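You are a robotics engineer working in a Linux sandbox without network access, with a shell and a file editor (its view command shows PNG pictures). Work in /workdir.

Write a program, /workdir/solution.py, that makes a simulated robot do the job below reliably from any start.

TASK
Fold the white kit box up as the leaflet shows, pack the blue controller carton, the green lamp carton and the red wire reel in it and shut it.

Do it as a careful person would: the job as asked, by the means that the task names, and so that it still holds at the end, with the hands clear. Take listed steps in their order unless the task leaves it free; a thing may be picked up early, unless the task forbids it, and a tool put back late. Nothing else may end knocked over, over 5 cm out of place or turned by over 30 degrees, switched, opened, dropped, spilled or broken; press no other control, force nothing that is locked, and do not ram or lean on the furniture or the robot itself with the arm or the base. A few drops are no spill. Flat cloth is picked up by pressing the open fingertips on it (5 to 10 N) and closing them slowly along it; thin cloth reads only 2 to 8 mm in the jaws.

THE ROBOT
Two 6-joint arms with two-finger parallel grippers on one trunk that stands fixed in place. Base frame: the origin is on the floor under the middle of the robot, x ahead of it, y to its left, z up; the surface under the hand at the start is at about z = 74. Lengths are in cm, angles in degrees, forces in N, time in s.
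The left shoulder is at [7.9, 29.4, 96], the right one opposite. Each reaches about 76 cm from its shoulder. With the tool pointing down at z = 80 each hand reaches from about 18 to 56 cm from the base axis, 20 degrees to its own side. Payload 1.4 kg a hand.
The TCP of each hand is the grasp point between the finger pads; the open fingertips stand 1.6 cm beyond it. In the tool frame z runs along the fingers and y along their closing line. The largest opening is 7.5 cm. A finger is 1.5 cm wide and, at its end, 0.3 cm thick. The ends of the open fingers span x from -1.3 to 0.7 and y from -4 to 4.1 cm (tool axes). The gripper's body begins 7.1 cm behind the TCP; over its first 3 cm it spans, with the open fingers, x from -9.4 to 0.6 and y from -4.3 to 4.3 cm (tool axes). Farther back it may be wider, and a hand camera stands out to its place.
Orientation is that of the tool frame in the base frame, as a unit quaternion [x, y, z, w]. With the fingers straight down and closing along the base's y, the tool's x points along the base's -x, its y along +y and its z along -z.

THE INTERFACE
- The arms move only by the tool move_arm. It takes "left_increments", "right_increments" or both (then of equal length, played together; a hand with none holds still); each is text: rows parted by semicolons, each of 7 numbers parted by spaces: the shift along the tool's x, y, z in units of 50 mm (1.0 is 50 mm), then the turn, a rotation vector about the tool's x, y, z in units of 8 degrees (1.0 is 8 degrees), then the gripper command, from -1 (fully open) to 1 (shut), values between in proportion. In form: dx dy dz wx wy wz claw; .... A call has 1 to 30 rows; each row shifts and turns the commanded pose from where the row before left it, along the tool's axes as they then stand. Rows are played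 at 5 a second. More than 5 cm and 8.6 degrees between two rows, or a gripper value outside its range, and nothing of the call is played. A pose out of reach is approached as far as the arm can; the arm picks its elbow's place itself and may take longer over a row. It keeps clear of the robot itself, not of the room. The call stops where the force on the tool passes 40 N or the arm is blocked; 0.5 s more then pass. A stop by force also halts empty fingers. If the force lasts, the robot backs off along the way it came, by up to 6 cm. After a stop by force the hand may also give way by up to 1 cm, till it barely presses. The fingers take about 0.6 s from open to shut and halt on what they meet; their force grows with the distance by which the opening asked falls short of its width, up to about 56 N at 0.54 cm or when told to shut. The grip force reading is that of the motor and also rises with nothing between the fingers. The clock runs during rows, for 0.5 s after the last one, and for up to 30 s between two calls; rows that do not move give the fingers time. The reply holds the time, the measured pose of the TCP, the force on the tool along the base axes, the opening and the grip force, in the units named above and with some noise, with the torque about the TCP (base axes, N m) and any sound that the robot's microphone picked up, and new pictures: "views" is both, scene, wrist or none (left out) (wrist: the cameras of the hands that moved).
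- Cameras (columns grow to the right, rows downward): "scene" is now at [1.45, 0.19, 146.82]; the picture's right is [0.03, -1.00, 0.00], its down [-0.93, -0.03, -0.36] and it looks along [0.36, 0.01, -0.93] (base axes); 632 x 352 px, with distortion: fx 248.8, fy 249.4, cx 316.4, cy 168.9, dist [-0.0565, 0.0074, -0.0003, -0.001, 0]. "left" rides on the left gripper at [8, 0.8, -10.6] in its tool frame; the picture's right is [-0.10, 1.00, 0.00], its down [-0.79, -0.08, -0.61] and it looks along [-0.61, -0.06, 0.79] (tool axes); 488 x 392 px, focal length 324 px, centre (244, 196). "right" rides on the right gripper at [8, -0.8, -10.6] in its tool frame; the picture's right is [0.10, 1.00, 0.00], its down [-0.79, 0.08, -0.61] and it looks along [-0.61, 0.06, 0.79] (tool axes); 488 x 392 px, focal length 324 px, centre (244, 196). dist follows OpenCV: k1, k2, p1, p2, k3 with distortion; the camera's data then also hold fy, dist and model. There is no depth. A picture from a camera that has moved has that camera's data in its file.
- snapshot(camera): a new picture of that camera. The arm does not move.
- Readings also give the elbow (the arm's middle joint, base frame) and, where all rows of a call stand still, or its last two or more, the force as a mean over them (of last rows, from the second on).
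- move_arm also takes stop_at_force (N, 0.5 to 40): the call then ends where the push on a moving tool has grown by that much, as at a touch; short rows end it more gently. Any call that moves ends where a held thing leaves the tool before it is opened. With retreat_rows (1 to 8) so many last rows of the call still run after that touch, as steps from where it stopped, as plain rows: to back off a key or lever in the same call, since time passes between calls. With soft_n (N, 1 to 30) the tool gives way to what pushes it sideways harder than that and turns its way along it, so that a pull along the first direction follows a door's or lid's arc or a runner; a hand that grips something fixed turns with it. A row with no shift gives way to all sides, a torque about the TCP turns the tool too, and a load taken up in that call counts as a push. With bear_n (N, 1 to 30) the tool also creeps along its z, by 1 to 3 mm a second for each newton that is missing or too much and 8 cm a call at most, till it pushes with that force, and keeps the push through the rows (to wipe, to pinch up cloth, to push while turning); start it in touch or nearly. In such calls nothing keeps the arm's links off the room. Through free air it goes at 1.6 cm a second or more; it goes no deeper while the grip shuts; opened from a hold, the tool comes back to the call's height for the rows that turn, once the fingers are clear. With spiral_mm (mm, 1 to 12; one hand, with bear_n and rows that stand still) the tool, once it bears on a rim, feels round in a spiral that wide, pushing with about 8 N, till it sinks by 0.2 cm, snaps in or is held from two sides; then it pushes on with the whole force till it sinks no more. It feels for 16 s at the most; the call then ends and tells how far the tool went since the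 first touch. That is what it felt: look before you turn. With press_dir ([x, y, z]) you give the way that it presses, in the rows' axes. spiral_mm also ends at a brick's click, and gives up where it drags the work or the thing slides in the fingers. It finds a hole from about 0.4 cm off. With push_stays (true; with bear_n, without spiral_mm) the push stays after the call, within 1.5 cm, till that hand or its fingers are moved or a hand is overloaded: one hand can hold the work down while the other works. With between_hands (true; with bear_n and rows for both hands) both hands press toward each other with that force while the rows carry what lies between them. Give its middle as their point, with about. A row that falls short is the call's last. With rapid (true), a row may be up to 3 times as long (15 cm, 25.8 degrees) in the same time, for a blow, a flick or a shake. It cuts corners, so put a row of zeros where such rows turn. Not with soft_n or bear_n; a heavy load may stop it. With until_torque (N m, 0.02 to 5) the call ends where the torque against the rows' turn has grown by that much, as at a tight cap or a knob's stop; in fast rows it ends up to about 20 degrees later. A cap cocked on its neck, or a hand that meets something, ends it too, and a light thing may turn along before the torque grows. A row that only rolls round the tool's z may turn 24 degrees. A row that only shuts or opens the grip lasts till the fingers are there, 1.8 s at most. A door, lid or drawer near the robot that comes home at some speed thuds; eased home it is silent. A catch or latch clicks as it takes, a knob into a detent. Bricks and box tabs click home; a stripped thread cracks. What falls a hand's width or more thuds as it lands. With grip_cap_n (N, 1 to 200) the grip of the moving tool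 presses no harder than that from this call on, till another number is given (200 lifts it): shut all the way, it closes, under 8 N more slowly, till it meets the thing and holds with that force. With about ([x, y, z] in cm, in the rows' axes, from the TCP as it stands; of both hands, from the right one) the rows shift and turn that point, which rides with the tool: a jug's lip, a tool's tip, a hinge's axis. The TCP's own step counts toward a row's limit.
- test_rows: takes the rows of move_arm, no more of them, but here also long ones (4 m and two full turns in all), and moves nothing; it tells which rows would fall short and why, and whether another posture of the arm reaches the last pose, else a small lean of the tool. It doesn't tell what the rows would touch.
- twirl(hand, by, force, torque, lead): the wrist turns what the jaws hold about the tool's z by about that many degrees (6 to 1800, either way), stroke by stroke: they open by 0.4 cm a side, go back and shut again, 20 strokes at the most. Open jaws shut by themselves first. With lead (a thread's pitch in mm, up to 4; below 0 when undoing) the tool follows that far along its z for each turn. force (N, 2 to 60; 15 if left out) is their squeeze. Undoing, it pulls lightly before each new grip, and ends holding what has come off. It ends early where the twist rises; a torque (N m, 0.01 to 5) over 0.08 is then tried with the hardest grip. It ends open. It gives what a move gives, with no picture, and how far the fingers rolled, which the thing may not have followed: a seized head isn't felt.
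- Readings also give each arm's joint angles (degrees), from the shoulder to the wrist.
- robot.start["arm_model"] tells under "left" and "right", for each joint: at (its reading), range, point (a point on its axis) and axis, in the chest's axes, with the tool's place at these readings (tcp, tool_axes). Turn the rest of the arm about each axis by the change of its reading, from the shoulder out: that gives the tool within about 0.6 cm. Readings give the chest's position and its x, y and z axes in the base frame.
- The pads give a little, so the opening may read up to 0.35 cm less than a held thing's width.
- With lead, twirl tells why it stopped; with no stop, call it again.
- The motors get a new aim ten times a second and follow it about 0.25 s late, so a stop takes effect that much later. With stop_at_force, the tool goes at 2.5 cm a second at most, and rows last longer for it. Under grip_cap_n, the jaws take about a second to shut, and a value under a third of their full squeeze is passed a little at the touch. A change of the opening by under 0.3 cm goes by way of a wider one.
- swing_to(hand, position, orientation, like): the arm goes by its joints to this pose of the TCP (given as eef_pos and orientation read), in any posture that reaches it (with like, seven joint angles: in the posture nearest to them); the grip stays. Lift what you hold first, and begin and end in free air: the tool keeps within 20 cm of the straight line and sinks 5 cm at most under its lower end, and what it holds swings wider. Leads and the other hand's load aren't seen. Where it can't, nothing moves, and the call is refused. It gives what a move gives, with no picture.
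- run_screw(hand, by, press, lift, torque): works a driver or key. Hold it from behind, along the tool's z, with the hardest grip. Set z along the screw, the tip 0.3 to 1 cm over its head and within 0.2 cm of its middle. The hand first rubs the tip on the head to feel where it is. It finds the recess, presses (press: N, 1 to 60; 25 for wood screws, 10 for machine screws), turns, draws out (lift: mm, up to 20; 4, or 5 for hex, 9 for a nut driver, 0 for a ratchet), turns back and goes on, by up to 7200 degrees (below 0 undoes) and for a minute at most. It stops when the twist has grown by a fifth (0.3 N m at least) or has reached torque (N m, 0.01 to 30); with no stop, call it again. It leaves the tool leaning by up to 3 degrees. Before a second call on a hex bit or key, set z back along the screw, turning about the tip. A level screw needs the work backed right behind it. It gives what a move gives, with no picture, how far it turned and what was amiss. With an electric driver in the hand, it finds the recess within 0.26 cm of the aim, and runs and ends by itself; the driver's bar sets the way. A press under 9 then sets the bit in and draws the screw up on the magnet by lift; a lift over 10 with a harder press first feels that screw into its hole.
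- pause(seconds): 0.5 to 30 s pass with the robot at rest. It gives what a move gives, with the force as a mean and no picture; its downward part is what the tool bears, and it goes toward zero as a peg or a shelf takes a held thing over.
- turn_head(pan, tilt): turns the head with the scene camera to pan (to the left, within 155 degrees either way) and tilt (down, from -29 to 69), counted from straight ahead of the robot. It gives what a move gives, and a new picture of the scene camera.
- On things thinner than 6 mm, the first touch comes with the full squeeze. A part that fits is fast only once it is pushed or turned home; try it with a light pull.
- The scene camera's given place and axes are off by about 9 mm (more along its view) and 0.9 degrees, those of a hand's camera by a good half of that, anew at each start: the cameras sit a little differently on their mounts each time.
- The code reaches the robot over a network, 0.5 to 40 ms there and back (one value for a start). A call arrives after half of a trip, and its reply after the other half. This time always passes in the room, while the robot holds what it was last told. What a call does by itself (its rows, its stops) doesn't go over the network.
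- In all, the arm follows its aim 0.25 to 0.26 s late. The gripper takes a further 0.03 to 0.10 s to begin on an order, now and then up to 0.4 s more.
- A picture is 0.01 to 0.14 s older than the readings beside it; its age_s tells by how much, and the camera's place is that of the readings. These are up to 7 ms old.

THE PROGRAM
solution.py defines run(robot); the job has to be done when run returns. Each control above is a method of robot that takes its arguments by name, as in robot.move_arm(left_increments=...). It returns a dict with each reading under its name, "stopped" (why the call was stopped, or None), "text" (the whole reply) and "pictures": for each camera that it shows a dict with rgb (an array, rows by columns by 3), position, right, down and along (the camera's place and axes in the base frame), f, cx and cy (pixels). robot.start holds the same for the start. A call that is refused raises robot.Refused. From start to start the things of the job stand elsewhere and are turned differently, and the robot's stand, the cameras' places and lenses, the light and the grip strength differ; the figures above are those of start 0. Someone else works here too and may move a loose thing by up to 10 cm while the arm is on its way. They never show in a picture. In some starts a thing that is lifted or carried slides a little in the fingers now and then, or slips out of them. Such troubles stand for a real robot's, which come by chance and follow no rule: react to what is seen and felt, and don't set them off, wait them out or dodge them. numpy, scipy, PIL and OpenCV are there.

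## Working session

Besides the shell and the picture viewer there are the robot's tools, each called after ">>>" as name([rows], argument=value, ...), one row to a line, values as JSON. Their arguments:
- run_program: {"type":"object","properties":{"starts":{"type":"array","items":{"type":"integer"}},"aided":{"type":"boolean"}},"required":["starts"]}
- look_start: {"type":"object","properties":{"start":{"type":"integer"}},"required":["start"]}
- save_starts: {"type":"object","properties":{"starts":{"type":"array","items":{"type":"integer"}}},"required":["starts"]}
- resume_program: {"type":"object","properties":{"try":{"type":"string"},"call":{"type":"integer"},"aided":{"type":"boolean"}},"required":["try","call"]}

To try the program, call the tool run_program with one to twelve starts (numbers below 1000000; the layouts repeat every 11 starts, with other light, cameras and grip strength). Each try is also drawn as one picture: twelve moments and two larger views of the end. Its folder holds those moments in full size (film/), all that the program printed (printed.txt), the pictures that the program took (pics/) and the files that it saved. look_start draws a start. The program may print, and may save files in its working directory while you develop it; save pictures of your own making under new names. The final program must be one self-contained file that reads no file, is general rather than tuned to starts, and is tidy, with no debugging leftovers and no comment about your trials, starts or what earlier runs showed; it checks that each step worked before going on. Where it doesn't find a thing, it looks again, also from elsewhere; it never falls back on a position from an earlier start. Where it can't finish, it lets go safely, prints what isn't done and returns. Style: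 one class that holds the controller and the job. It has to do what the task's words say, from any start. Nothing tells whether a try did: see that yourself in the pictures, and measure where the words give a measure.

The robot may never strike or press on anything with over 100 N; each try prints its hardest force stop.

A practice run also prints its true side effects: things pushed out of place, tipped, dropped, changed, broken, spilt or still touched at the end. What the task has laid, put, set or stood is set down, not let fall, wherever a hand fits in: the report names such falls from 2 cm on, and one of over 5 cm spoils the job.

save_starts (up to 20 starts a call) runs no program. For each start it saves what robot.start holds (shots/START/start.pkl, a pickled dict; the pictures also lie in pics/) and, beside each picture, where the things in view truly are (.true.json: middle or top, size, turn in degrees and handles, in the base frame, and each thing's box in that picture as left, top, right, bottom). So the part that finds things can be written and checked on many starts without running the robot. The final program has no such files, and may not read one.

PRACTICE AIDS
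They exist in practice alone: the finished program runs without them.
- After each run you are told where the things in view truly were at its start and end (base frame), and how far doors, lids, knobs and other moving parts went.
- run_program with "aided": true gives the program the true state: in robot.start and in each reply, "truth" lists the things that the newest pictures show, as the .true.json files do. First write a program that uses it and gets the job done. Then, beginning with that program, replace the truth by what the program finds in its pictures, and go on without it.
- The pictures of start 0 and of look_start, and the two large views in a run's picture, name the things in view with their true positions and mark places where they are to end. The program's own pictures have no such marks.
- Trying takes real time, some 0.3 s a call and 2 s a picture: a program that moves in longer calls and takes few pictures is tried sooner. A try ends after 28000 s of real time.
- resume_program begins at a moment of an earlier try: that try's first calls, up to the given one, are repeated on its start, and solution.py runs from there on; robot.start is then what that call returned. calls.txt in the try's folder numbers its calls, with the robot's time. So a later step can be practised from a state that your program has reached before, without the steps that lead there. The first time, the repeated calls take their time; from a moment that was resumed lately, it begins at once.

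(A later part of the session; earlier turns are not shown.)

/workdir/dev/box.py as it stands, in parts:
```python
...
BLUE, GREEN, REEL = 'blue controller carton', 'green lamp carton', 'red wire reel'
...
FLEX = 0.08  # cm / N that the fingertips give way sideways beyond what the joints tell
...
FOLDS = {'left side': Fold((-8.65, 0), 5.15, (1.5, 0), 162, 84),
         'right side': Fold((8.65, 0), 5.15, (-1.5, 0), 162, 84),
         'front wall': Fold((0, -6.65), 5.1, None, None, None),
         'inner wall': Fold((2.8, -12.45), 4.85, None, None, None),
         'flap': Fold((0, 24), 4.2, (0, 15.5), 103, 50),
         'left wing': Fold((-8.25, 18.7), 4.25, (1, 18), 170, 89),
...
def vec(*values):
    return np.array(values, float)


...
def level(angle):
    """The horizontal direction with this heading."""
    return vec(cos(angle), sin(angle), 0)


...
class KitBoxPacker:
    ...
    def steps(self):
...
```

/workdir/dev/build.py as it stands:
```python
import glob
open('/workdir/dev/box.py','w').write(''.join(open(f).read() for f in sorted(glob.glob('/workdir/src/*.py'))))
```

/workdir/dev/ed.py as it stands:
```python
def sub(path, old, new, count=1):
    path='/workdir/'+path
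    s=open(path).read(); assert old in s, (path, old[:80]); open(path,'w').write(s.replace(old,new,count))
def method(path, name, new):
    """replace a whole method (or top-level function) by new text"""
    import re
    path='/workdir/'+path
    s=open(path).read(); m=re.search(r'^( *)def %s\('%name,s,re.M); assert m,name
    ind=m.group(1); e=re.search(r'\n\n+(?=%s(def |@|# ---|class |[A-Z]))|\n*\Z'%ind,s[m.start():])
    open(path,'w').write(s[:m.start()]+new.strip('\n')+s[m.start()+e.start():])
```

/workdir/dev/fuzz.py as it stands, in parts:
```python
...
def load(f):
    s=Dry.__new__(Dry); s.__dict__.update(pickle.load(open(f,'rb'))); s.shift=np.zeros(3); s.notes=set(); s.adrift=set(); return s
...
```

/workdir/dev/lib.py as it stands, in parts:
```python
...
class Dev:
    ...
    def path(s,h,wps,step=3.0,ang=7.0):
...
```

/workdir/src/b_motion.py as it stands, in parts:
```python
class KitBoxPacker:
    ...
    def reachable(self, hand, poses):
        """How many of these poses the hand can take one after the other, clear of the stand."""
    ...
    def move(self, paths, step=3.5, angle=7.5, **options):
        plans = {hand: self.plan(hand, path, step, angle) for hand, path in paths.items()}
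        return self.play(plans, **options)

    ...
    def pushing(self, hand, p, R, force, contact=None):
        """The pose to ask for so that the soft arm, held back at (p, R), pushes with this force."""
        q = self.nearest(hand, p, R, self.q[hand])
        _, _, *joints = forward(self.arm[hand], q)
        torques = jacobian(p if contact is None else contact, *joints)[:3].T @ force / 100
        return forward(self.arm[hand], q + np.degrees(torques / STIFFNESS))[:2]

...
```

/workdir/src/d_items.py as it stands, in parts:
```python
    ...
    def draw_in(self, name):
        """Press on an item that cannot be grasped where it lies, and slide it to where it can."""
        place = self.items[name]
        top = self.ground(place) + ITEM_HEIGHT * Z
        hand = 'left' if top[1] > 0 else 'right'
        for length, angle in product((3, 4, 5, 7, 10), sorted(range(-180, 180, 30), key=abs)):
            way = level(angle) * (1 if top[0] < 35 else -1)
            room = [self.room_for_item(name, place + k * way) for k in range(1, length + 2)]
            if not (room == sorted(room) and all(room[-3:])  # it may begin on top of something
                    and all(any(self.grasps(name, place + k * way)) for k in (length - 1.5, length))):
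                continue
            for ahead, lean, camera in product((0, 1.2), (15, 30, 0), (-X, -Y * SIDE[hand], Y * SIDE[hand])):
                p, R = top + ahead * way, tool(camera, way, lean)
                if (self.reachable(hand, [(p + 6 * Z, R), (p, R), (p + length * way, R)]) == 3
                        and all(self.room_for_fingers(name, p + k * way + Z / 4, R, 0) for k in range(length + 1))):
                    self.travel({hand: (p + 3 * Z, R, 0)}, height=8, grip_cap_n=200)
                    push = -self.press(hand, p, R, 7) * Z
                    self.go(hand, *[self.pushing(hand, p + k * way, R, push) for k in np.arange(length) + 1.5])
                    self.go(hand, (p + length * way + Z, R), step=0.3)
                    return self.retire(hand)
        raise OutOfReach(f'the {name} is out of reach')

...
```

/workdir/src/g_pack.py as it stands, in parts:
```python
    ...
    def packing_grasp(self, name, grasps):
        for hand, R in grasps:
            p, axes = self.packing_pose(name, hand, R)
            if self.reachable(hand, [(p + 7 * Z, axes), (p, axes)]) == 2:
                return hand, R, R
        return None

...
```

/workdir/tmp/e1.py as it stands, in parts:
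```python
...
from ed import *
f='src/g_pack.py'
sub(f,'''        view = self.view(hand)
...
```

```bash
cd /workdir; export OMP_NUM_THREADS=1 OPENBLAS_NUM_THREADS=1; python3 - <<'E'
import sys; sys.path.insert(0,'dev')
from ed import *
sub('src/g_pack.py',"if self.reachable(hand, [(p + 7 * Z, axes), (p, axes)]) == 2:","if self.reachable(hand, [(p + 7 * Z, axes), (p, axes), (p - 2.5 * axes[:, 2] + 5 * Z, axes)]) == 3:")
sub('src/d_items.py',"product((3, 4, 5, 7, 10), sorted","product((3, 4, 5, 7, 10, 13), sorted")
E
python3 dev/build.py; timeout 170 python3 dev/fuzz.py park 700 1000; timeout 200 python3 dev/fuzz.py pack 1500
```

```text
0 of 700 Counter({'draw_in': 129, 'straight elbow': 1})
0 of 1500 Counter({'draw_in': 145})
```

```bash
cd /workdir; export OMP_NUM_THREADS=1 OPENBLAS_NUM_THREADS=1; cat > dev/fuzz2.py <<'E'
"""dry runs of the folding steps with the box off its place"""
import sys; sys.path.insert(0,'/workdir/dev')
from fuzz import *
class D2(Dry):
    def width(s,h): return max(s.jaws[h],s.thick)
    def call(s,c,**k): s.heard+='click'*(c=='pause'); return {}
    def clear_table(s): pass
    def force(s,h): return vec(0,0,1.)
    def pinch(s,hand,name):
        s.thick=FOLDS[name].length-0.2; s.read[hand+'_torque']=np.zeros(3)
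        try: super().pinch(hand,name)
        finally: s.thick=.3
    def steer(s,goals,slack,axes=X+Y+Z,limit=35):
        s.move({h:[s.pushing(h,p+FLEX*f*axes,R,f)] for h,(p,R,f) in goals.items()},step=.7,angle=4)
    def lid_angle(s): return 182 if s.bend['back wall']>35 else 0
    def back_off(s):
        e=sys.exc_info()[1]; s.log.append((str(e)[:60],[x.name for x in traceback.extract_tb(e.__traceback__)][1:4],s.box.round(1).tolist())); super().back_off()
    def carry(s,goal):
        super().carry(goal); s.box=s.box+s.r.normal(0,[.5,.5,1])
def one2(a):
    d,stage,seed,far=a; r=np.random.default_rng(seed)
    s=D2.__new__(D2); s.__dict__.update(pickle.load(open(sorted(glob.glob(d+'/ck*.pkl'))[stage-1],'rb')))
    s.shift=np.zeros(3); s.notes=set(); s.adrift=set(); s.thick=.3; s.log=[]; s.r=r; s.working={}; s.cur=BLUE
    if stage in(3,4,5,6): s.box[0]+=1.3*(stage>3)
    s.box=s.box+(vec(*(r.uniform(4,10)*level(r.uniform(0,360)))[:2],r.uniform(-20,20)) if far else r.normal(0,[.7,.7,1.5]))
    b=s.box.round(1)
    try: s.steps()[stage][1](); ok=True
    except Trouble as e: ok=False
    return d[14:],stage,b,ok,s.log
if __name__=='__main__':
    n,far=int(sys.argv[1]),int(sys.argv[2]); stages=[1,2,3,4,5,6,7,8,12]
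    ds=[d for d in sorted(glob.glob('/workdir/runs/094_*')+glob.glob('/workdir/runs/089_*')) if len(glob.glob(d+'/ck*.pkl'))==13]
    with Pool(2) as p: res=p.map(one2,[(ds[k//9%len(ds)],stages[k%9],k,far) for k in range(n)],chunksize=3)
    print('failed',sum(not r[3] for r in res),'troubled',sum(bool(r[4]) for r in res),'of',n)
    for r in sorted(res,key=lambda r:r[1]):
        if r[4]: print(*r[:4],len(r[4]),r[4][0],r[4][-1] if not r[3] else '')
E
time timeout 250 python3 dev/fuzz2.py 198 0 | cut -c1-260 | head -50
```

```text
failed 0 troubled 0 of 198
real	0m37.151s
user	1m12.742s
sys	0m0.139s
```

```bash
cd /workdir; export OMP_NUM_THREADS=1 OPENBLAS_NUM_THREADS=1; time timeout 400 python3 dev/fuzz2.py 396 1 | cut -c1-300 | head -50
```

```text
failed 0 troubled 0 of 396
real	1m33.421s
user	3m4.004s
sys	0m0.179s
```

```bash
cd /workdir; cp dev/box.py solution.py; cp dev/box.py dev/box_097.py; awk 'length>120' solution.py | wc -l; python3 -c "import solution"; diff dev/box_096.py solution.py
```

```text
0
552a553,556
>     def inward(self, hand, p):
>         """The horizontal way from a point to a hand's shoulder."""
>         return unit((self.arm[hand].point[0] - p) * [1, 1, 0])
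> 
554c558,561
<         """Plan the way up to this height above the table, across by the joints, and down."""
---
>         """Plan the way up to this height above the table, across by the joints, and down.
> 
>         At the end of its reach, the hand goes up or comes down aslant.
>         """
559,564c566,579
<         try:
<             plan = self.plan(hand, [(above(start), axes), (above(start, STAND + 11), axes)])
<         except Trouble:
<             plan = self.plan(hand, [(above(start, STAND + 11), tool(axes[:, 0]))])
<         first, last = plan[-1][0], self.solve(hand, above(p, STAND + 11), R)
<         if last is None:
---
>         for way_up in ([(above(start), axes), (above(start, STAND + 11), axes)],
>                        [(above(start, STAND + 11), tool(axes[:, 0]))],
>                        [(above(start + 4 * self.inward(hand, start)), axes)]):
>             with suppress(OutOfReach):
>                 plan = self.plan(hand, way_up)
>                 break
>         else:
>             raise OutOfReach(f'the {hand} hand cannot rise from {start.round(1)}')
>         for aslant in (0, 1, 2, 4):
>             top = above(p + aslant * self.inward(hand, p))
>             first, last = plan[-1][0], self.solve(hand, above(top, STAND + 11), R)
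>             if last is not None:
>                 break
>         else:
573c588
<         return plan + self.plan(hand, [(above(p), R), (p, R)], after=plan[-1])
---
>         return plan + self.plan(hand, [(top, R), (p, R)], after=plan[-1])
1107c1122
<                 inward = unit((self.arm[hand].point[0] - p) * [1, 1, 0])
---
>                 inward = self.inward(hand, p)
1120c1135
<         for length, angle in product((3, 4, 5, 7, 10), sorted(range(-180, 180, 30), key=abs)):
---
>         for length, angle in product((3, 4, 5, 7, 10, 13), sorted(range(-180, 180, 30), key=abs)):
1244c1259,1260
<             spot = middle + 4 * unit((self.arm[hand].point[0] - middle) * [1, 1, 0])
---
>             inward = self.inward(hand, middle)
>             spot = middle + np.clip(inward @ (self.arm[hand].point[0] - middle) - 45, 4, 12) * inward
1674c1690
<             if self.reachable(hand, [(p + 7 * Z, axes), (p, axes)]) == 2:
---
>             if self.reachable(hand, [(p + 7 * Z, axes), (p, axes), (p - 2.5 * axes[:, 2] + 5 * Z, axes)]) == 3:
```

>>> run_program(starts=[124,132,133,134,135,136,137,138,139,140,141,142], aided=false)

```text
start 124: the program ran to its end; ended at 1550 s after 978 calls; force stops 0; side effects: none; picture: runs/097_start124/film.png
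truly, at the start (base frame, cm): white kit box middle [40.3, 4.3, 74.1], turned -65.0 degrees; blue controller carton middle [36.7, 26.3, 74.9], turned -105.0 degrees; white kit box inside top [40.5, 4.4, 74.3], turned -65.0 degrees; green lamp carton middle [39.8, -20.7, 74.9], turned -94.0 degrees; red wire reel middle [55.1, -15.4, 74.9], turned -40.0 degrees; white kit box left side middle [35.6, 14.5, 74.1], turned to -0.0 degrees (shut 90.0, open 0.0); white kit box left back ear middle [44.0, 18.3, 74.1], turned to 0.0 degrees (shut 90.0, open 0.0); white kit box left front ear middle [27.2, 10.6, 74.1], turned to -0.0 degrees (shut 90.0, open 0.0); white kit box right front ear middle [36.6, -9.7, 74.1], turned to -0.0 degrees (shut 90.0, open 0.0); white kit box back wall middle [48.7, 8.2, 74.1], turned to -0.0 degrees (shut 90.0, open 0.0); white kit box left lid wing middle [52.7, 21.1, 74.1], turned to 0.0 degrees (shut 90.0, open 0.0); white kit box inner wall middle [26.8, -1.9, 74.1], turned to -0.0 degrees (shut 90.0, open 0.0); white kit box front wall middle [32.0, 0.5, 74.1], turned to -0.0 degrees (shut 90.0, open 0.0); white kit box wall top middle [29.3, -0.8, 74.1], turned to -0.0 degrees (shut 90.0, open 0.0); white kit box right side middle [45.0, -5.9, 74.1], turned to -0.0 degrees (shut 90.0, open 0.0); white kit box lid middle [56.6, 11.8, 74.1], turned to -0.0 degrees (shut 90.0, open 0.0)
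truly, at the end (base frame, cm): white kit box middle [35.8, 2.3, 74.1], turned 180.0 degrees; blue controller carton middle [39.6, 1.4, 75.2], turned 90.0 degrees; white kit box inside top [35.8, 2.1, 74.3], turned 180.0 degrees; green lamp carton middle [32.3, 4.4, 75.2], turned 180.0 degrees; red wire reel middle [32.0, -0.4, 75.2], turned -26.0 degrees; white kit box wall top middle [35.8, 8.7, 79.3], turned to 85.6 degrees (shut 90.0, open 0.0); white kit box front wall middle [35.8, 9.0, 76.7], turned to 89.5 degrees (shut 90.0, open 0.0); white kit box inner wall middle [35.8, 8.3, 76.8], turned to 93.6 degrees (shut 90.0, open 0.0); white kit box lid flap middle [35.8, 7.8, 76.7], turned to 85.1 degrees (shut 90.0, open 0.0); white kit box back wall middle [35.8, -4.4, 76.7], turned to 87.7 degrees (shut 90.0, open 0.0); white kit box right back ear middle [30.0, -4.0, 76.7], turned to 89.5 degrees (shut 90.0, open 0.0); white kit box left back ear middle [41.6, -4.0, 76.7], turned to 89.5 degrees (shut 90.0, open 0.0); white kit box lid middle [35.8, 1.6, 79.0], turned to 94.6 degrees (shut 90.0, open 0.0); white kit box right side middle [27.1, 2.3, 76.7], turned to 89.7 degrees (shut 90.0, open 0.0); white kit box right lid wing middle [27.7, 1.8, 77.1], turned to 94.9 degrees (shut 90.0, open 0.0); white kit box left side middle [44.4, 2.3, 76.7], turned to 89.7 degrees (shut 90.0, open 0.0)
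truly, parts that move: white kit box left side turns from 90 (shut) to 0 (open) degrees: -0 at the start, -0 to 155.4 on the way, 89.7 at the end; white kit box left back ear turns from 90 (shut) to 0 (open) degrees: 0 at the start, -60.1 to 156.9 on the way, 89.5 at the end; white kit box left front ear turns from 90 (shut) to 0 (open) degrees: -0 at the start, -60.2 to 155.5 on the way, 89.6 at the end; white kit box right front ear turns from 90 (shut) to 0 (open) degrees: -0 at the start, -27.9 to 159.3 on the way, 89.6 at the end; white kit box back wall turns from 90 (shut) to 0 (open) degrees: -0 at the start, -2.7 to 90.5 on the way, 87.7 at the end; white kit box left lid wing turns from 90 (shut) to 0 (open) degrees: 0 at the start, 0 to 161.7 on the way, 92.1 at the end; white kit box inner wall turns from 90 (shut) to 0 (open) degrees: -0 at the start, -0 to 105.4 on the way, 93.6 at the end; white kit box front wall turns from 90 (shut) to 0 (open) degrees: -0 at the start, -1.5 to 90.7 on the way, 89.5 at the end
The kit box is folded, packed and shut.

start 132: the program ran to its end; ended at 1432 s after 907 calls; force stops 1, the hardest at 40 N; side effects: none; picture: runs/097_start132/film.png
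truly, at the start (base frame, cm): white kit box middle [41.4, 5.3, 74.1], turned -72.0 degrees; blue controller carton middle [48.2, 29.4, 74.9], turned 101.0 degrees; white kit box inside top [41.6, 5.4, 74.3], turned -72.0 degrees; green lamp carton middle [53.8, -11.6, 74.9], turned 55.0 degrees; red wire reel middle [38.1, -16.1, 74.9], turned -119.0 degrees; white kit box left side middle [38.0, 16.0, 74.1], turned to -0.0 degrees (shut 90.0, open 0.0); white kit box right front ear middle [36.0, -8.2, 74.1], turned to -0.0 degrees (shut 90.0, open 0.0); white kit box left front ear middle [29.2, 13.2, 74.1], turned to -0.0 degrees (shut 90.0, open 0.0); white kit box left back ear middle [46.8, 18.8, 74.1], turned to 0.0 degrees (shut 90.0, open 0.0); white kit box inner wall middle [27.1, 0.8, 74.1], turned to -0.0 degrees (shut 90.0, open 0.0); white kit box wall top middle [29.9, 1.7, 74.1], turned to -0.0 degrees (shut 90.0, open 0.0); white kit box front wall middle [32.6, 2.5, 74.1], turned to -0.0 degrees (shut 90.0, open 0.0); white kit box right side middle [44.8, -5.4, 74.1], turned to -0.0 degrees (shut 90.0, open 0.0); white kit box back wall middle [50.2, 8.1, 74.1], turned to -0.0 degrees (shut 90.0, open 0.0); white kit box left lid wing middle [55.7, 20.4, 74.1], turned to 0.0 degrees (shut 90.0, open 0.0); white kit box right back ear middle [53.5, -2.6, 74.1], turned to 0.0 degrees (shut 90.0, open 0.0)
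truly, at the end (base frame, cm): white kit box middle [36.5, 2.1, 74.1], turned -177.0 degrees; blue controller carton middle [40.1, 2.2, 75.2], turned 94.0 degrees; white kit box inside top [36.5, 1.9, 74.3], turned -177.0 degrees; green lamp carton middle [33.3, 4.1, 75.2], turned 3.0 degrees; red wire reel middle [33.3, -0.9, 75.2], turned -33.0 degrees; white kit box wall top middle [36.1, 8.4, 79.3], turned to 82.3 degrees (shut 90.0, open 0.0); white kit box front wall middle [36.1, 8.7, 76.7], turned to 89.5 degrees (shut 90.0, open 0.0); white kit box inner wall middle [36.2, 8.0, 76.8], turned to 96.9 degrees (shut 90.0, open 0.0); white kit box lid flap middle [36.2, 7.6, 76.6], turned to 85.0 degrees (shut 90.0, open 0.0); white kit box right back ear middle [31.0, -4.6, 76.7], turned to 89.5 degrees (shut 90.0, open 0.0); white kit box back wall middle [36.8, -4.7, 76.7], turned to 87.7 degrees (shut 90.0, open 0.0); white kit box lid middle [36.5, 1.3, 79.0], turned to 94.7 degrees (shut 90.0, open 0.0); white kit box left back ear middle [42.6, -4.0, 76.7], turned to 89.5 degrees (shut 90.0, open 0.0); white kit box right side middle [27.8, 1.6, 76.7], turned to 89.7 degrees (shut 90.0, open 0.0); white kit box right lid wing middle [28.4, 1.1, 77.1], turned to 91.7 degrees (shut 90.0, open 0.0); white kit box left side middle [45.1, 2.5, 76.7], turned to 89.7 degrees (shut 90.0, open 0.0)
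truly, parts that move: white kit box left side turns from 90 (shut) to 0 (open) degrees: -0 at the start, -0 to 152.7 on the way, 89.7 at the end; white kit box right front ear turns from 90 (shut) to 0 (open) degrees: -0 at the start, -52.3 to 159.1 on the way, 89.6 at the end; white kit box left front ear turns from 90 (shut) to 0 (open) degrees: -0 at the start, -50.8 to 150.9 on the way, 89.6 at the end; white kit box left back ear turns from 90 (shut) to 0 (open) degrees: 0 at the start, -50.7 to 151.1 on the way, 89.5 at the end; white kit box inner wall turns from 90 (shut) to 0 (open) degrees: -0 at the start, -0 to 109.5 on the way, 96.9 at the end; white kit box wall top turns from 90 (shut) to 0 (open) degrees: -0 at the start, -0.4 to 91.1 on the way, 82.3 at the end; white kit box front wall turns from 90 (shut) to 0 (open) degrees: -0 at the start, -1.7 to 90.8 on the way, 89.5 at the end; white kit box right side turns from 90 (shut) to 0 (open) degrees: -0 at the start, -0 to 153.2 on the way, 89.7 at the end
The kit box is folded, packed and shut.

start 133: the program ran to its end; ended at 1495 s after 963 calls; force stops 1, the hardest at 40 N; side effects: none; picture: runs/097_start133/film.png
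truly, at the start (base frame, cm): white kit box middle [33.1, 9.7, 74.1], turned -116.0 degrees; blue controller carton middle [40.9, 30.3, 74.9], turned -129.0 degrees; white kit box inside top [33.2, 9.6, 74.3], turned -116.0 degrees; green lamp carton middle [27.9, -28.6, 74.9], turned 153.0 degrees; red wire reel middle [37.9, -25.2, 74.9], turned -120.0 degrees; white kit box left side middle [38.0, 19.8, 74.1], turned to -0.0 degrees (shut 90.0, open 0.0); white kit box left front ear middle [29.7, 23.8, 74.1], turned to -0.0 degrees (shut 90.0, open 0.0); white kit box left back ear middle [46.2, 15.8, 74.1], turned to 0.0 degrees (shut 90.0, open 0.0); white kit box front wall middle [24.8, 13.8, 74.1], turned to -0.0 degrees (shut 90.0, open 0.0); white kit box back wall middle [41.4, 5.7, 74.1], turned to -0.0 degrees (shut 90.0, open 0.0); white kit box wall top middle [22.2, 15.0, 74.1], turned to -0.0 degrees (shut 90.0, open 0.0); white kit box inner wall middle [19.6, 16.3, 74.1], turned to -0.0 degrees (shut 90.0, open 0.0); white kit box left lid wing middle [53.9, 10.8, 74.1], turned to 0.0 degrees (shut 90.0, open 0.0); white kit box right side middle [28.2, -0.4, 74.1], turned to -0.0 degrees (shut 90.0, open 0.0); white kit box lid middle [49.2, 1.9, 74.1], turned to -0.0 degrees (shut 90.0, open 0.0); white kit box right front ear middle [19.8, 3.7, 74.1], turned to -0.0 degrees (shut 90.0, open 0.0)
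truly, at the end (base frame, cm): white kit box middle [36.8, 2.6, 74.1], turned -179.0 degrees; blue controller carton middle [40.5, 2.2, 75.2], turned 91.0 degrees; white kit box inside top [36.8, 2.4, 74.3], turned -179.0 degrees; green lamp carton middle [33.7, 4.8, 75.2], turned -179.0 degrees; red wire reel middle [33.3, 0.1, 75.2], turned -26.0 degrees; white kit box wall top middle [36.7, 8.9, 79.3], turned to 82.0 degrees (shut 90.0, open 0.0); white kit box front wall middle [36.7, 9.3, 76.7], turned to 89.5 degrees (shut 90.0, open 0.0); white kit box inner wall middle [36.7, 8.6, 76.8], turned to 97.1 degrees (shut 90.0, open 0.0); white kit box lid flap middle [36.7, 8.1, 76.6], turned to 85.1 degrees (shut 90.0, open 0.0); white kit box back wall middle [36.9, -4.2, 76.7], turned to 87.7 degrees (shut 90.0, open 0.0); white kit box right back ear middle [31.1, -3.8, 76.7], turned to 89.5 degrees (shut 90.0, open 0.0); white kit box lid middle [36.8, 1.9, 79.0], turned to 94.7 degrees (shut 90.0, open 0.0); white kit box right side middle [28.2, 2.5, 76.7], turned to 90.9 degrees (shut 90.0, open 0.0); white kit box left back ear middle [42.7, -3.7, 76.7], turned to 89.5 degrees (shut 90.0, open 0.0); white kit box left side middle [45.4, 2.7, 76.7], turned to 90.1 degrees (shut 90.0, open 0.0); white kit box left lid wing middle [44.9, 2.2, 77.1], turned to 92.7 degrees (shut 90.0, open 0.0)
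truly, parts that move: white kit box left side turns from 90 (shut) to 0 (open) degrees: -0 at the start, -0 to 150.7 on the way, 90.1 at the end; white kit box left front ear turns from 90 (shut) to 0 (open) degrees: -0 at the start, -43.4 to 154.7 on the way, 89.6 at the end; white kit box left back ear turns from 90 (shut) to 0 (open) degrees: 0 at the start, -43.3 to 155.2 on the way, 89.5 at the end; white kit box front wall turns from 90 (shut) to 0 (open) degrees: -0 at the start, -0.3 to 91.2 on the way, 89.5 at the end; white kit box back wall turns from 90 (shut) to 0 (open) degrees: -0 at the start, -1.6 to 90.5 on the way, 87.7 at the end; white kit box wall top turns from 90 (shut) to 0 (open) degrees: -0 at the start, -0 to 84.9 on the way, 82 at the end; white kit box inner wall turns from 90 (shut) to 0 (open) degrees: -0 at the start, -0.1 to 109 on the way, 97.1 at the end; white kit box left lid wing turns from 90 (shut) to 0 (open) degrees: 0 at the start, 0 to 163.3 on the way, 92.7 at the end
The kit box is folded, packed and shut.

start 134: the program ran to its end; ended at 1501 s after 957 calls; force stops 1, the hardest at 40 N; side effects: none; picture: runs/097_start134/film.png
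truly, at the start (base frame, cm): white kit box middle [37.2, 7.1, 74.1], turned -94.0 degrees; blue controller carton middle [22.4, 28.5, 74.9], turned -149.0 degrees; white kit box inside top [37.4, 7.1, 74.3], turned -94.0 degrees; green lamp carton middle [21.4, -28.6, 74.9], turned -104.0 degrees; red wire reel middle [54.5, -27.0, 74.9], turned -81.0 degrees; white kit box right side middle [36.5, -4.1, 74.1], turned to -0.0 degrees (shut 90.0, open 0.0); white kit box right front ear middle [27.3, -3.5, 74.1], turned to -0.0 degrees (shut 90.0, open 0.0); white kit box wall top middle [25.1, 7.8, 74.1], turned to -0.0 degrees (shut 90.0, open 0.0); white kit box front wall middle [28.0, 7.7, 74.1], turned to -0.0 degrees (shut 90.0, open 0.0); white kit box inner wall middle [22.3, 8.0, 74.1], turned to -0.0 degrees (shut 90.0, open 0.0); white kit box right back ear middle [45.7, -4.7, 74.1], turned to 0.0 degrees (shut 90.0, open 0.0); white kit box left front ear middle [28.7, 18.8, 74.1], turned to -0.0 degrees (shut 90.0, open 0.0); white kit box left side middle [37.9, 18.3, 74.1], turned to -0.0 degrees (shut 90.0, open 0.0); white kit box right lid wing middle [54.8, -4.1, 74.1], turned to 0.0 degrees (shut 90.0, open 0.0); white kit box back wall middle [46.4, 6.5, 74.1], turned to -0.0 degrees (shut 90.0, open 0.0); white kit box left back ear middle [47.1, 17.7, 74.1], turned to 0.0 degrees (shut 90.0, open 0.0)
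truly, at the end (base frame, cm): white kit box middle [35.4, 2.8, 74.1], turned -179.0 degrees; blue controller carton middle [39.0, 2.2, 75.2], turned 91.0 degrees; white kit box inside top [35.4, 2.7, 74.3], turned -179.0 degrees; green lamp carton middle [32.0, 5.2, 75.2], turned 180.0 degrees; red wire reel middle [31.8, -0.4, 75.2], turned -67.0 degrees; white kit box wall top middle [35.3, 9.2, 79.3], turned to 84.3 degrees (shut 90.0, open 0.0); white kit box front wall middle [35.3, 9.5, 76.7], turned to 89.5 degrees (shut 90.0, open 0.0); white kit box inner wall middle [35.3, 8.8, 76.8], turned to 94.9 degrees (shut 90.0, open 0.0); white kit box lid flap middle [35.3, 8.3, 76.6], turned to 85.0 degrees (shut 90.0, open 0.0); white kit box back wall middle [35.5, -3.9, 76.7], turned to 87.7 degrees (shut 90.0, open 0.0); white kit box right back ear middle [29.7, -3.6, 76.7], turned to 89.5 degrees (shut 90.0, open 0.0); white kit box lid middle [35.4, 2.1, 79.0], turned to 94.7 degrees (shut 90.0, open 0.0); white kit box right side middle [26.7, 2.7, 76.7], turned to 89.7 degrees (shut 90.0, open 0.0); white kit box right lid wing middle [27.3, 2.2, 77.1], turned to 92.4 degrees (shut 90.0, open 0.0); white kit box left back ear middle [41.3, -3.4, 76.7], turned to 89.5 degrees (shut 90.0, open 0.0); white kit box left side middle [44.1, 3.0, 76.7], turned to 89.8 degrees (shut 90.0, open 0.0)
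truly, parts that move: white kit box right side turns from 90 (shut) to 0 (open) degrees: -0 at the start, -0 to 151.9 on the way, 89.7 at the end; white kit box right front ear turns from 90 (shut) to 0 (open) degrees: -0 at the start, -47.7 to 158.8 on the way, 89.6 at the end; white kit box wall top turns from 90 (shut) to 0 (open) degrees: -0 at the start, -0.4 to 97.2 on the way, 84.3 at the end; white kit box front wall turns from 90 (shut) to 0 (open) degrees: -0 at the start, -2 to 90.6 on the way, 89.5 at the end; white kit box inner wall turns from 90 (shut) to 0 (open) degrees: -0 at the start, -0 to 101 on the way, 94.9 at the end; white kit box right back ear turns from 90 (shut) to 0 (open) degrees: 0 at the start, -47.7 to 159.5 on the way, 89.5 at the end; white kit box left front ear turns from 90 (shut) to 0 (open) degrees: -0 at the start, -46.3 to 157.8 on the way, 89.6 at the end; white kit box left side turns from 90 (shut) to 0 (open) degrees: -0 at the start, -0 to 151.5 on the way, 89.8 at the end
The kit box is folded, packed and shut.

start 135: the program ran to its end; ended at 1477 s after 929 calls; force stops 0; side effects: none; picture: runs/097_start135/film.png
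truly, at the start (base frame, cm): white kit box middle [40.3, 4.3, 74.1], turned -65.0 degrees; blue controller carton middle [36.7, 26.3, 74.9], turned -105.0 degrees; white kit box inside top [40.5, 4.4, 74.3], turned -65.0 degrees; green lamp carton middle [39.8, -20.7, 74.9], turned -94.0 degrees; red wire reel middle [55.1, -15.4, 74.9], turned -40.0 degrees; white kit box right front ear middle [36.6, -9.7, 74.1], turned to -0.0 degrees (shut 90.0, open 0.0); white kit box left front ear middle [27.2, 10.6, 74.1], turned to -0.0 degrees (shut 90.0, open 0.0); white kit box left side middle [35.6, 14.5, 74.1], turned to -0.0 degrees (shut 90.0, open 0.0); white kit box inner wall middle [26.8, -1.9, 74.1], turned to -0.0 degrees (shut 90.0, open 0.0); white kit box wall top middle [29.3, -0.8, 74.1], turned to -0.0 degrees (shut 90.0, open 0.0); white kit box front wall middle [32.0, 0.5, 74.1], turned to -0.0 degrees (shut 90.0, open 0.0); white kit box right side middle [45.0, -5.9, 74.1], turned to -0.0 degrees (shut 90.0, open 0.0); white kit box left back ear middle [44.0, 18.3, 74.1], turned to 0.0 degrees (shut 90.0, open 0.0); white kit box back wall middle [48.7, 8.2, 74.1], turned to -0.0 degrees (shut 90.0, open 0.0); white kit box left lid wing middle [52.7, 21.1, 74.1], turned to 0.0 degrees (shut 90.0, open 0.0); white kit box right back ear middle [53.4, -2.0, 74.1], turned to 0.0 degrees (shut 90.0, open 0.0)
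truly, at the end (base frame, cm): white kit box middle [36.8, 0.8, 74.1], turned -179.0 degrees; blue controller carton middle [40.5, 0.3, 75.2], turned 92.0 degrees; white kit box inside top [36.8, 0.7, 74.3], turned -179.0 degrees; green lamp carton middle [33.5, 2.8, 75.2], turned -179.0 degrees; red wire reel middle [33.5, -2.2, 75.2], turned 154.0 degrees; white kit box wall top middle [36.7, 7.2, 79.3], turned to 86.2 degrees (shut 90.0, open 0.0); white kit box front wall middle [36.7, 7.5, 76.7], turned to 89.4 degrees (shut 90.0, open 0.0); white kit box inner wall middle [36.7, 6.8, 76.8], turned to 93.0 degrees (shut 90.0, open 0.0); white kit box lid flap middle [36.7, 6.4, 76.5], turned to 84.4 degrees (shut 90.0, open 0.0); white kit box back wall middle [36.9, -5.9, 76.7], turned to 87.7 degrees (shut 90.0, open 0.0); white kit box right back ear middle [31.1, -5.6, 76.7], turned to 89.5 degrees (shut 90.0, open 0.0); white kit box left back ear middle [42.6, -5.4, 76.7], turned to 89.5 degrees (shut 90.0, open 0.0); white kit box lid middle [36.8, 0.1, 78.9], turned to 95.3 degrees (shut 90.0, open 0.0); white kit box right side middle [28.1, 0.7, 76.7], turned to 90.1 degrees (shut 90.0, open 0.0); white kit box right lid wing middle [28.7, 0.2, 77.0], turned to 95.1 degrees (shut 90.0, open 0.0); white kit box left side middle [45.4, 1.0, 76.7], turned to 90.2 degrees (shut 90.0, open 0.0)
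truly, parts that move: white kit box right front ear turns from 90 (shut) to 0 (open) degrees: -0 at the start, -50.8 to 159.3 on the way, 89.6 at the end; white kit box left front ear turns from 90 (shut) to 0 (open) degrees: -0 at the start, -49 to 155.2 on the way, 89.6 at the end; white kit box left side turns from 90 (shut) to 0 (open) degrees: -0 at the start, -0 to 152.2 on the way, 90.2 at the end; white kit box inner wall turns from 90 (shut) to 0 (open) degrees: -0 at the start, -0 to 110.2 on the way, 93 at the end; white kit box wall top turns from 90 (shut) to 0 (open) degrees: -0 at the start, -0 to 96.8 on the way, 86.2 at the end; white kit box front wall turns from 90 (shut) to 0 (open) degrees: -0 at the start, -1.3 to 90.6 on the way, 89.4 at the end; white kit box right side turns from 90 (shut) to 0 (open) degrees: -0 at the start, -0 to 152.7 on the way, 90.1 at the end; white kit box left back ear turns from 90 (shut) to 0 (open) degrees: 0 at the start, -49 to 156.5 on the way, 89.5 at the end
The kit box is folded, packed and shut.

start 136: the program ran to its end; ended at 1551 s after 1000 calls; force stops 2, the hardest at 40 N; side effects: none; picture: runs/097_start136/film.png
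truly, at the start (base frame, cm): white kit box middle [42.6, 12.9, 74.1], turned -117.0 degrees; blue controller carton middle [47.0, 43.5, 74.9], turned 15.0 degrees; white kit box inside top [42.7, 12.8, 74.3], turned -117.0 degrees; green lamp carton middle [42.5, -18.2, 74.9], turned -95.0 degrees; red wire reel middle [56.6, -14.8, 74.9], turned 71.0 degrees; white kit box right side middle [37.5, 2.9, 74.1], turned to -0.0 degrees (shut 90.0, open 0.0); white kit box right front ear middle [29.2, 7.1, 74.1], turned to -0.0 degrees (shut 90.0, open 0.0); white kit box right back ear middle [45.7, -1.2, 74.1], turned to 0.0 degrees (shut 90.0, open 0.0); white kit box inner wall middle [29.2, 19.7, 74.1], turned to -0.0 degrees (shut 90.0, open 0.0); white kit box wall top middle [31.8, 18.4, 74.1], turned to -0.0 degrees (shut 90.0, open 0.0); white kit box front wall middle [34.3, 17.1, 74.1], turned to -0.0 degrees (shut 90.0, open 0.0); white kit box right lid wing middle [54.2, -4.3, 74.1], turned to 0.0 degrees (shut 90.0, open 0.0); white kit box left front ear middle [39.4, 27.1, 74.1], turned to -0.0 degrees (shut 90.0, open 0.0); white kit box back wall middle [50.8, 8.7, 74.1], turned to -0.0 degrees (shut 90.0, open 0.0); white kit box left side middle [47.6, 22.9, 74.1], turned to -0.0 degrees (shut 90.0, open 0.0); white kit box lid middle [58.5, 4.8, 74.1], turned to -0.0 degrees (shut 90.0, open 0.0)
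truly, at the end (base frame, cm): white kit box middle [36.6, 1.7, 74.1], turned 179.0 degrees; blue controller carton middle [40.3, 1.1, 75.2], turned -90.0 degrees; white kit box inside top [36.6, 1.5, 74.3], turned 179.0 degrees; green lamp carton middle [33.5, 3.9, 75.2], turned 179.0 degrees; red wire reel middle [33.0, -0.8, 75.2], turned -100.0 degrees; white kit box wall top middle [36.7, 8.0, 79.3], turned to 86.6 degrees (shut 90.0, open 0.0); white kit box front wall middle [36.7, 8.3, 76.7], turned to 89.5 degrees (shut 90.0, open 0.0); white kit box inner wall middle [36.7, 7.6, 76.8], turned to 92.6 degrees (shut 90.0, open 0.0); white kit box lid flap middle [36.7, 7.2, 76.6], turned to 84.8 degrees (shut 90.0, open 0.0); white kit box back wall middle [36.5, -5.1, 76.7], turned to 87.7 degrees (shut 90.0, open 0.0); white kit box right back ear middle [30.7, -4.6, 76.7], turned to 89.5 degrees (shut 90.0, open 0.0); white kit box left back ear middle [42.2, -4.8, 76.7], turned to 89.5 degrees (shut 90.0, open 0.0); white kit box lid middle [36.6, 1.0, 79.0], turned to 94.9 degrees (shut 90.0, open 0.0); white kit box right side middle [27.9, 1.8, 76.7], turned to 89.9 degrees (shut 90.0, open 0.0); white kit box left side middle [45.2, 1.5, 76.7], turned to 90.5 degrees (shut 90.0, open 0.0); white kit box left lid wing middle [44.7, 1.0, 77.1], turned to 92.0 degrees (shut 90.0, open 0.0)
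truly, parts that move: white kit box right side turns from 90 (shut) to 0 (open) degrees: -0 at the start, -0 to 150.3 on the way, 89.9 at the end; white kit box right front ear turns from 90 (shut) to 0 (open) degrees: -0 at the start, -41.7 to 158.9 on the way, 89.6 at the end; white kit box right back ear turns from 90 (shut) to 0 (open) degrees: 0 at the start, -41.7 to 158.6 on the way, 89.5 at the end; white kit box inner wall turns from 90 (shut) to 0 (open) degrees: -0 at the start, -0 to 108.5 on the way, 92.6 at the end; white kit box wall top turns from 90 (shut) to 0 (open) degrees: -0 at the start, -0.3 to 97 on the way, 86.6 at the end; white kit box front wall turns from 90 (shut) to 0 (open) degrees: -0 at the start, -1.3 to 90.6 on the way, 89.5 at the end; white kit box right lid wing turns from 90 (shut) to 0 (open) degrees: 0 at the start, 0 to 162.8 on the way, 92.3 at the end; white kit box left front ear turns from 90 (shut) to 0 (open) degrees: -0 at the start, -58.3 to 155.6 on the way, 89.6 at the end
The kit box is folded, packed and shut.

start 137: the program ran to its end; ended at 1468 s after 919 calls; force stops 1, the hardest at 40 N; side effects: none; picture: runs/097_start137/film.png
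truly, at the start (base frame, cm): white kit box middle [43.0, 6.1, 74.1], turned -113.0 degrees; blue controller carton middle [37.4, 38.9, 74.9], turned 71.0 degrees; white kit box inside top [43.1, 6.0, 74.3], turned -113.0 degrees; green lamp carton middle [31.7, -10.3, 74.9], turned 168.0 degrees; red wire reel middle [46.1, -22.7, 74.9], turned -59.0 degrees; white kit box left front ear middle [38.8, 20.0, 74.1], turned to -0.0 degrees (shut 90.0, open 0.0); white kit box right side middle [38.6, -4.3, 74.1], turned to -0.0 degrees (shut 90.0, open 0.0); white kit box right front ear middle [30.1, -0.7, 74.1], turned to -0.0 degrees (shut 90.0, open 0.0); white kit box inner wall middle [29.2, 11.9, 74.1], turned to -0.0 degrees (shut 90.0, open 0.0); white kit box wall top middle [31.8, 10.8, 74.1], turned to -0.0 degrees (shut 90.0, open 0.0); white kit box front wall middle [34.5, 9.6, 74.1], turned to -0.0 degrees (shut 90.0, open 0.0); white kit box left side middle [47.3, 16.4, 74.1], turned to -0.0 degrees (shut 90.0, open 0.0); white kit box right back ear middle [47.1, -7.8, 74.1], turned to 0.0 degrees (shut 90.0, open 0.0); white kit box back wall middle [51.5, 2.5, 74.1], turned to -0.0 degrees (shut 90.0, open 0.0); white kit box left back ear middle [55.8, 12.9, 74.1], turned to 0.0 degrees (shut 90.0, open 0.0); white kit box right lid wing middle [55.9, -10.3, 74.1], turned to 0.0 degrees (shut 90.0, open 0.0)
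truly, at the end (base frame, cm): white kit box middle [36.3, 2.2, 74.1], turned -180.0 degrees; blue controller carton middle [40.1, 1.6, 75.2], turned -89.0 degrees; white kit box inside top [36.3, 2.1, 74.3], turned -180.0 degrees; green lamp carton middle [33.2, 4.3, 75.2], turned -179.0 degrees; red wire reel middle [32.9, -0.5, 75.2], turned 38.0 degrees; white kit box wall top middle [36.2, 8.6, 79.3], turned to 83.7 degrees (shut 90.0, open 0.0); white kit box front wall middle [36.2, 8.9, 76.7], turned to 89.5 degrees (shut 90.0, open 0.0); white kit box inner wall middle [36.2, 8.2, 76.8], turned to 95.4 degrees (shut 90.0, open 0.0); white kit box lid flap middle [36.2, 7.7, 76.5], turned to 84.4 degrees (shut 90.0, open 0.0); white kit box back wall middle [36.3, -4.5, 76.7], turned to 87.7 degrees (shut 90.0, open 0.0); white kit box right back ear middle [30.6, -4.2, 76.7], turned to 89.5 degrees (shut 90.0, open 0.0); white kit box lid middle [36.3, 1.5, 78.9], turned to 95.3 degrees (shut 90.0, open 0.0); white kit box left back ear middle [42.1, -4.1, 76.7], turned to 89.5 degrees (shut 90.0, open 0.0); white kit box right side middle [27.7, 2.2, 76.7], turned to 90.7 degrees (shut 90.0, open 0.0); white kit box left side middle [44.9, 2.3, 76.7], turned to 90.0 degrees (shut 90.0, open 0.0); white kit box left lid wing middle [44.4, 1.8, 77.0], turned to 94.0 degrees (shut 90.0, open 0.0)
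truly, parts that move: white kit box left front ear turns from 90 (shut) to 0 (open) degrees: -0 at the start, -33.8 to 154.9 on the way, 89.6 at the end; white kit box right side turns from 90 (shut) to 0 (open) degrees: -0 at the start, -0 to 154.3 on the way, 90.7 at the end; white kit box right front ear turns from 90 (shut) to 0 (open) degrees: -0 at the start, -56.6 to 158.8 on the way, 89.6 at the end; white kit box inner wall turns from 90 (shut) to 0 (open) degrees: -0 at the start, -0 to 108.1 on the way, 95.4 at the end; white kit box wall top turns from 90 (shut) to 0 (open) degrees: -0 at the start, -0 to 97.1 on the way, 83.7 at the end; white kit box front wall turns from 90 (shut) to 0 (open) degrees: -0 at the start, -0.3 to 90.8 on the way, 89.5 at the end; white kit box left side turns from 90 (shut) to 0 (open) degrees: -0 at the start, -0 to 148.4 on the way, 90 at the end; white kit box right back ear turns from 90 (shut) to 0 (open) degrees: 0 at the start, -56.5 to 159.5 on the way, 89.5 at the end
The kit box is folded, packed and shut.

start 138: the program ran to its end; ended at 1498 s after 954 calls; force stops 2, the hardest at 40 N; side effects: none; picture: runs/097_start138/film.png
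truly, at the start (base frame, cm): white kit box middle [40.4, -2.8, 74.1], turned -69.0 degrees; blue controller carton middle [35.5, 17.3, 74.9], turned 165.0 degrees; white kit box inside top [40.6, -2.7, 74.3], turned -69.0 degrees; green lamp carton middle [49.6, -23.9, 74.9], turned -169.0 degrees; red wire reel middle [25.4, -31.4, 74.9], turned -29.0 degrees; white kit box right front ear middle [35.8, -16.6, 74.1], turned to -0.0 degrees (shut 90.0, open 0.0); white kit box left side middle [36.4, 7.7, 74.1], turned to -0.0 degrees (shut 90.0, open 0.0); white kit box right side middle [44.4, -13.3, 74.1], turned to -0.0 degrees (shut 90.0, open 0.0); white kit box left front ear middle [27.7, 4.3, 74.1], turned to -0.0 degrees (shut 90.0, open 0.0); white kit box wall top middle [29.1, -7.1, 74.1], turned to -0.0 degrees (shut 90.0, open 0.0); white kit box inner wall middle [26.4, -8.2, 74.1], turned to -0.0 degrees (shut 90.0, open 0.0); white kit box front wall middle [31.8, -6.1, 74.1], turned to -0.0 degrees (shut 90.0, open 0.0); white kit box left back ear middle [44.9, 11.0, 74.1], turned to 0.0 degrees (shut 90.0, open 0.0); white kit box right back ear middle [53.0, -9.9, 74.1], turned to 0.0 degrees (shut 90.0, open 0.0); white kit box back wall middle [49.0, 0.5, 74.1], turned to -0.0 degrees (shut 90.0, open 0.0); white kit box left lid wing middle [53.8, 13.2, 74.1], turned to 0.0 degrees (shut 90.0, open 0.0)
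truly, at the end (base frame, cm): white kit box middle [35.9, 2.4, 74.1], turned -179.0 degrees; blue controller carton middle [39.5, 1.8, 75.2], turned 91.0 degrees; white kit box inside top [35.9, 2.3, 74.3], turned -179.0 degrees; green lamp carton middle [32.6, 4.6, 75.2], turned -178.0 degrees; red wire reel middle [32.3, -0.3, 75.2], turned 170.0 degrees; white kit box wall top middle [35.8, 8.8, 79.3], turned to 87.1 degrees (shut 90.0, open 0.0); white kit box front wall middle [35.8, 9.1, 76.7], turned to 89.4 degrees (shut 90.0, open 0.0); white kit box inner wall middle [35.8, 8.4, 76.8], turned to 92.1 degrees (shut 90.0, open 0.0); white kit box lid flap middle [35.8, 8.0, 76.9], turned to 86.0 degrees (shut 90.0, open 0.0); white kit box back wall middle [36.0, -4.3, 76.7], turned to 87.6 degrees (shut 90.0, open 0.0); white kit box right back ear middle [30.2, -4.0, 76.7], turned to 89.5 degrees (shut 90.0, open 0.0); white kit box lid middle [35.9, 1.7, 79.1], turned to 93.7 degrees (shut 90.0, open 0.0); white kit box left back ear middle [41.8, -3.8, 76.7], turned to 89.4 degrees (shut 90.0, open 0.0); white kit box right side middle [27.2, 2.3, 76.7], turned to 89.9 degrees (shut 90.0, open 0.0); white kit box right lid wing middle [27.7, 1.8, 77.2], turned to 91.4 degrees (shut 90.0, open 0.0); white kit box left side middle [44.6, 2.6, 76.7], turned to 89.6 degrees (shut 90.0, open 0.0)
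truly, parts that move: white kit box right front ear turns from 90 (shut) to 0 (open) degrees: -0 at the start, -43.7 to 158.6 on the way, 89.6 at the end; white kit box left side turns from 90 (shut) to 0 (open) degrees: -0 at the start, -0 to 151.6 on the way, 89.6 at the end; white kit box right side turns from 90 (shut) to 0 (open) degrees: -0 at the start, -0 to 150.7 on the way, 89.9 at the end; white kit box left front ear turns from 90 (shut) to 0 (open) degrees: -0 at the start, -46.8 to 153.9 on the way, 89.6 at the end; white kit box wall top turns from 90 (shut) to 0 (open) degrees: -0 at the start, -0.5 to 97.1 on the way, 87.1 at the end; white kit box inner wall turns from 90 (shut) to 0 (open) degrees: -0 at the start, -0 to 106.1 on the way, 92.1 at the end; white kit box front wall turns from 90 (shut) to 0 (open) degrees: -0 at the start, -0.2 to 90.8 on the way, 89.4 at the end; white kit box left back ear turns from 90 (shut) to 0 (open) degrees: 0 at the start, -46.8 to 152.2 on the way, 89.4 at the end
The kit box is folded, packed and shut.

start 139: the program ran to its end; ended at 1523 s after 963 calls; force stops 1, the hardest at 40 N; side effects: none; picture: runs/097_start139/film.png
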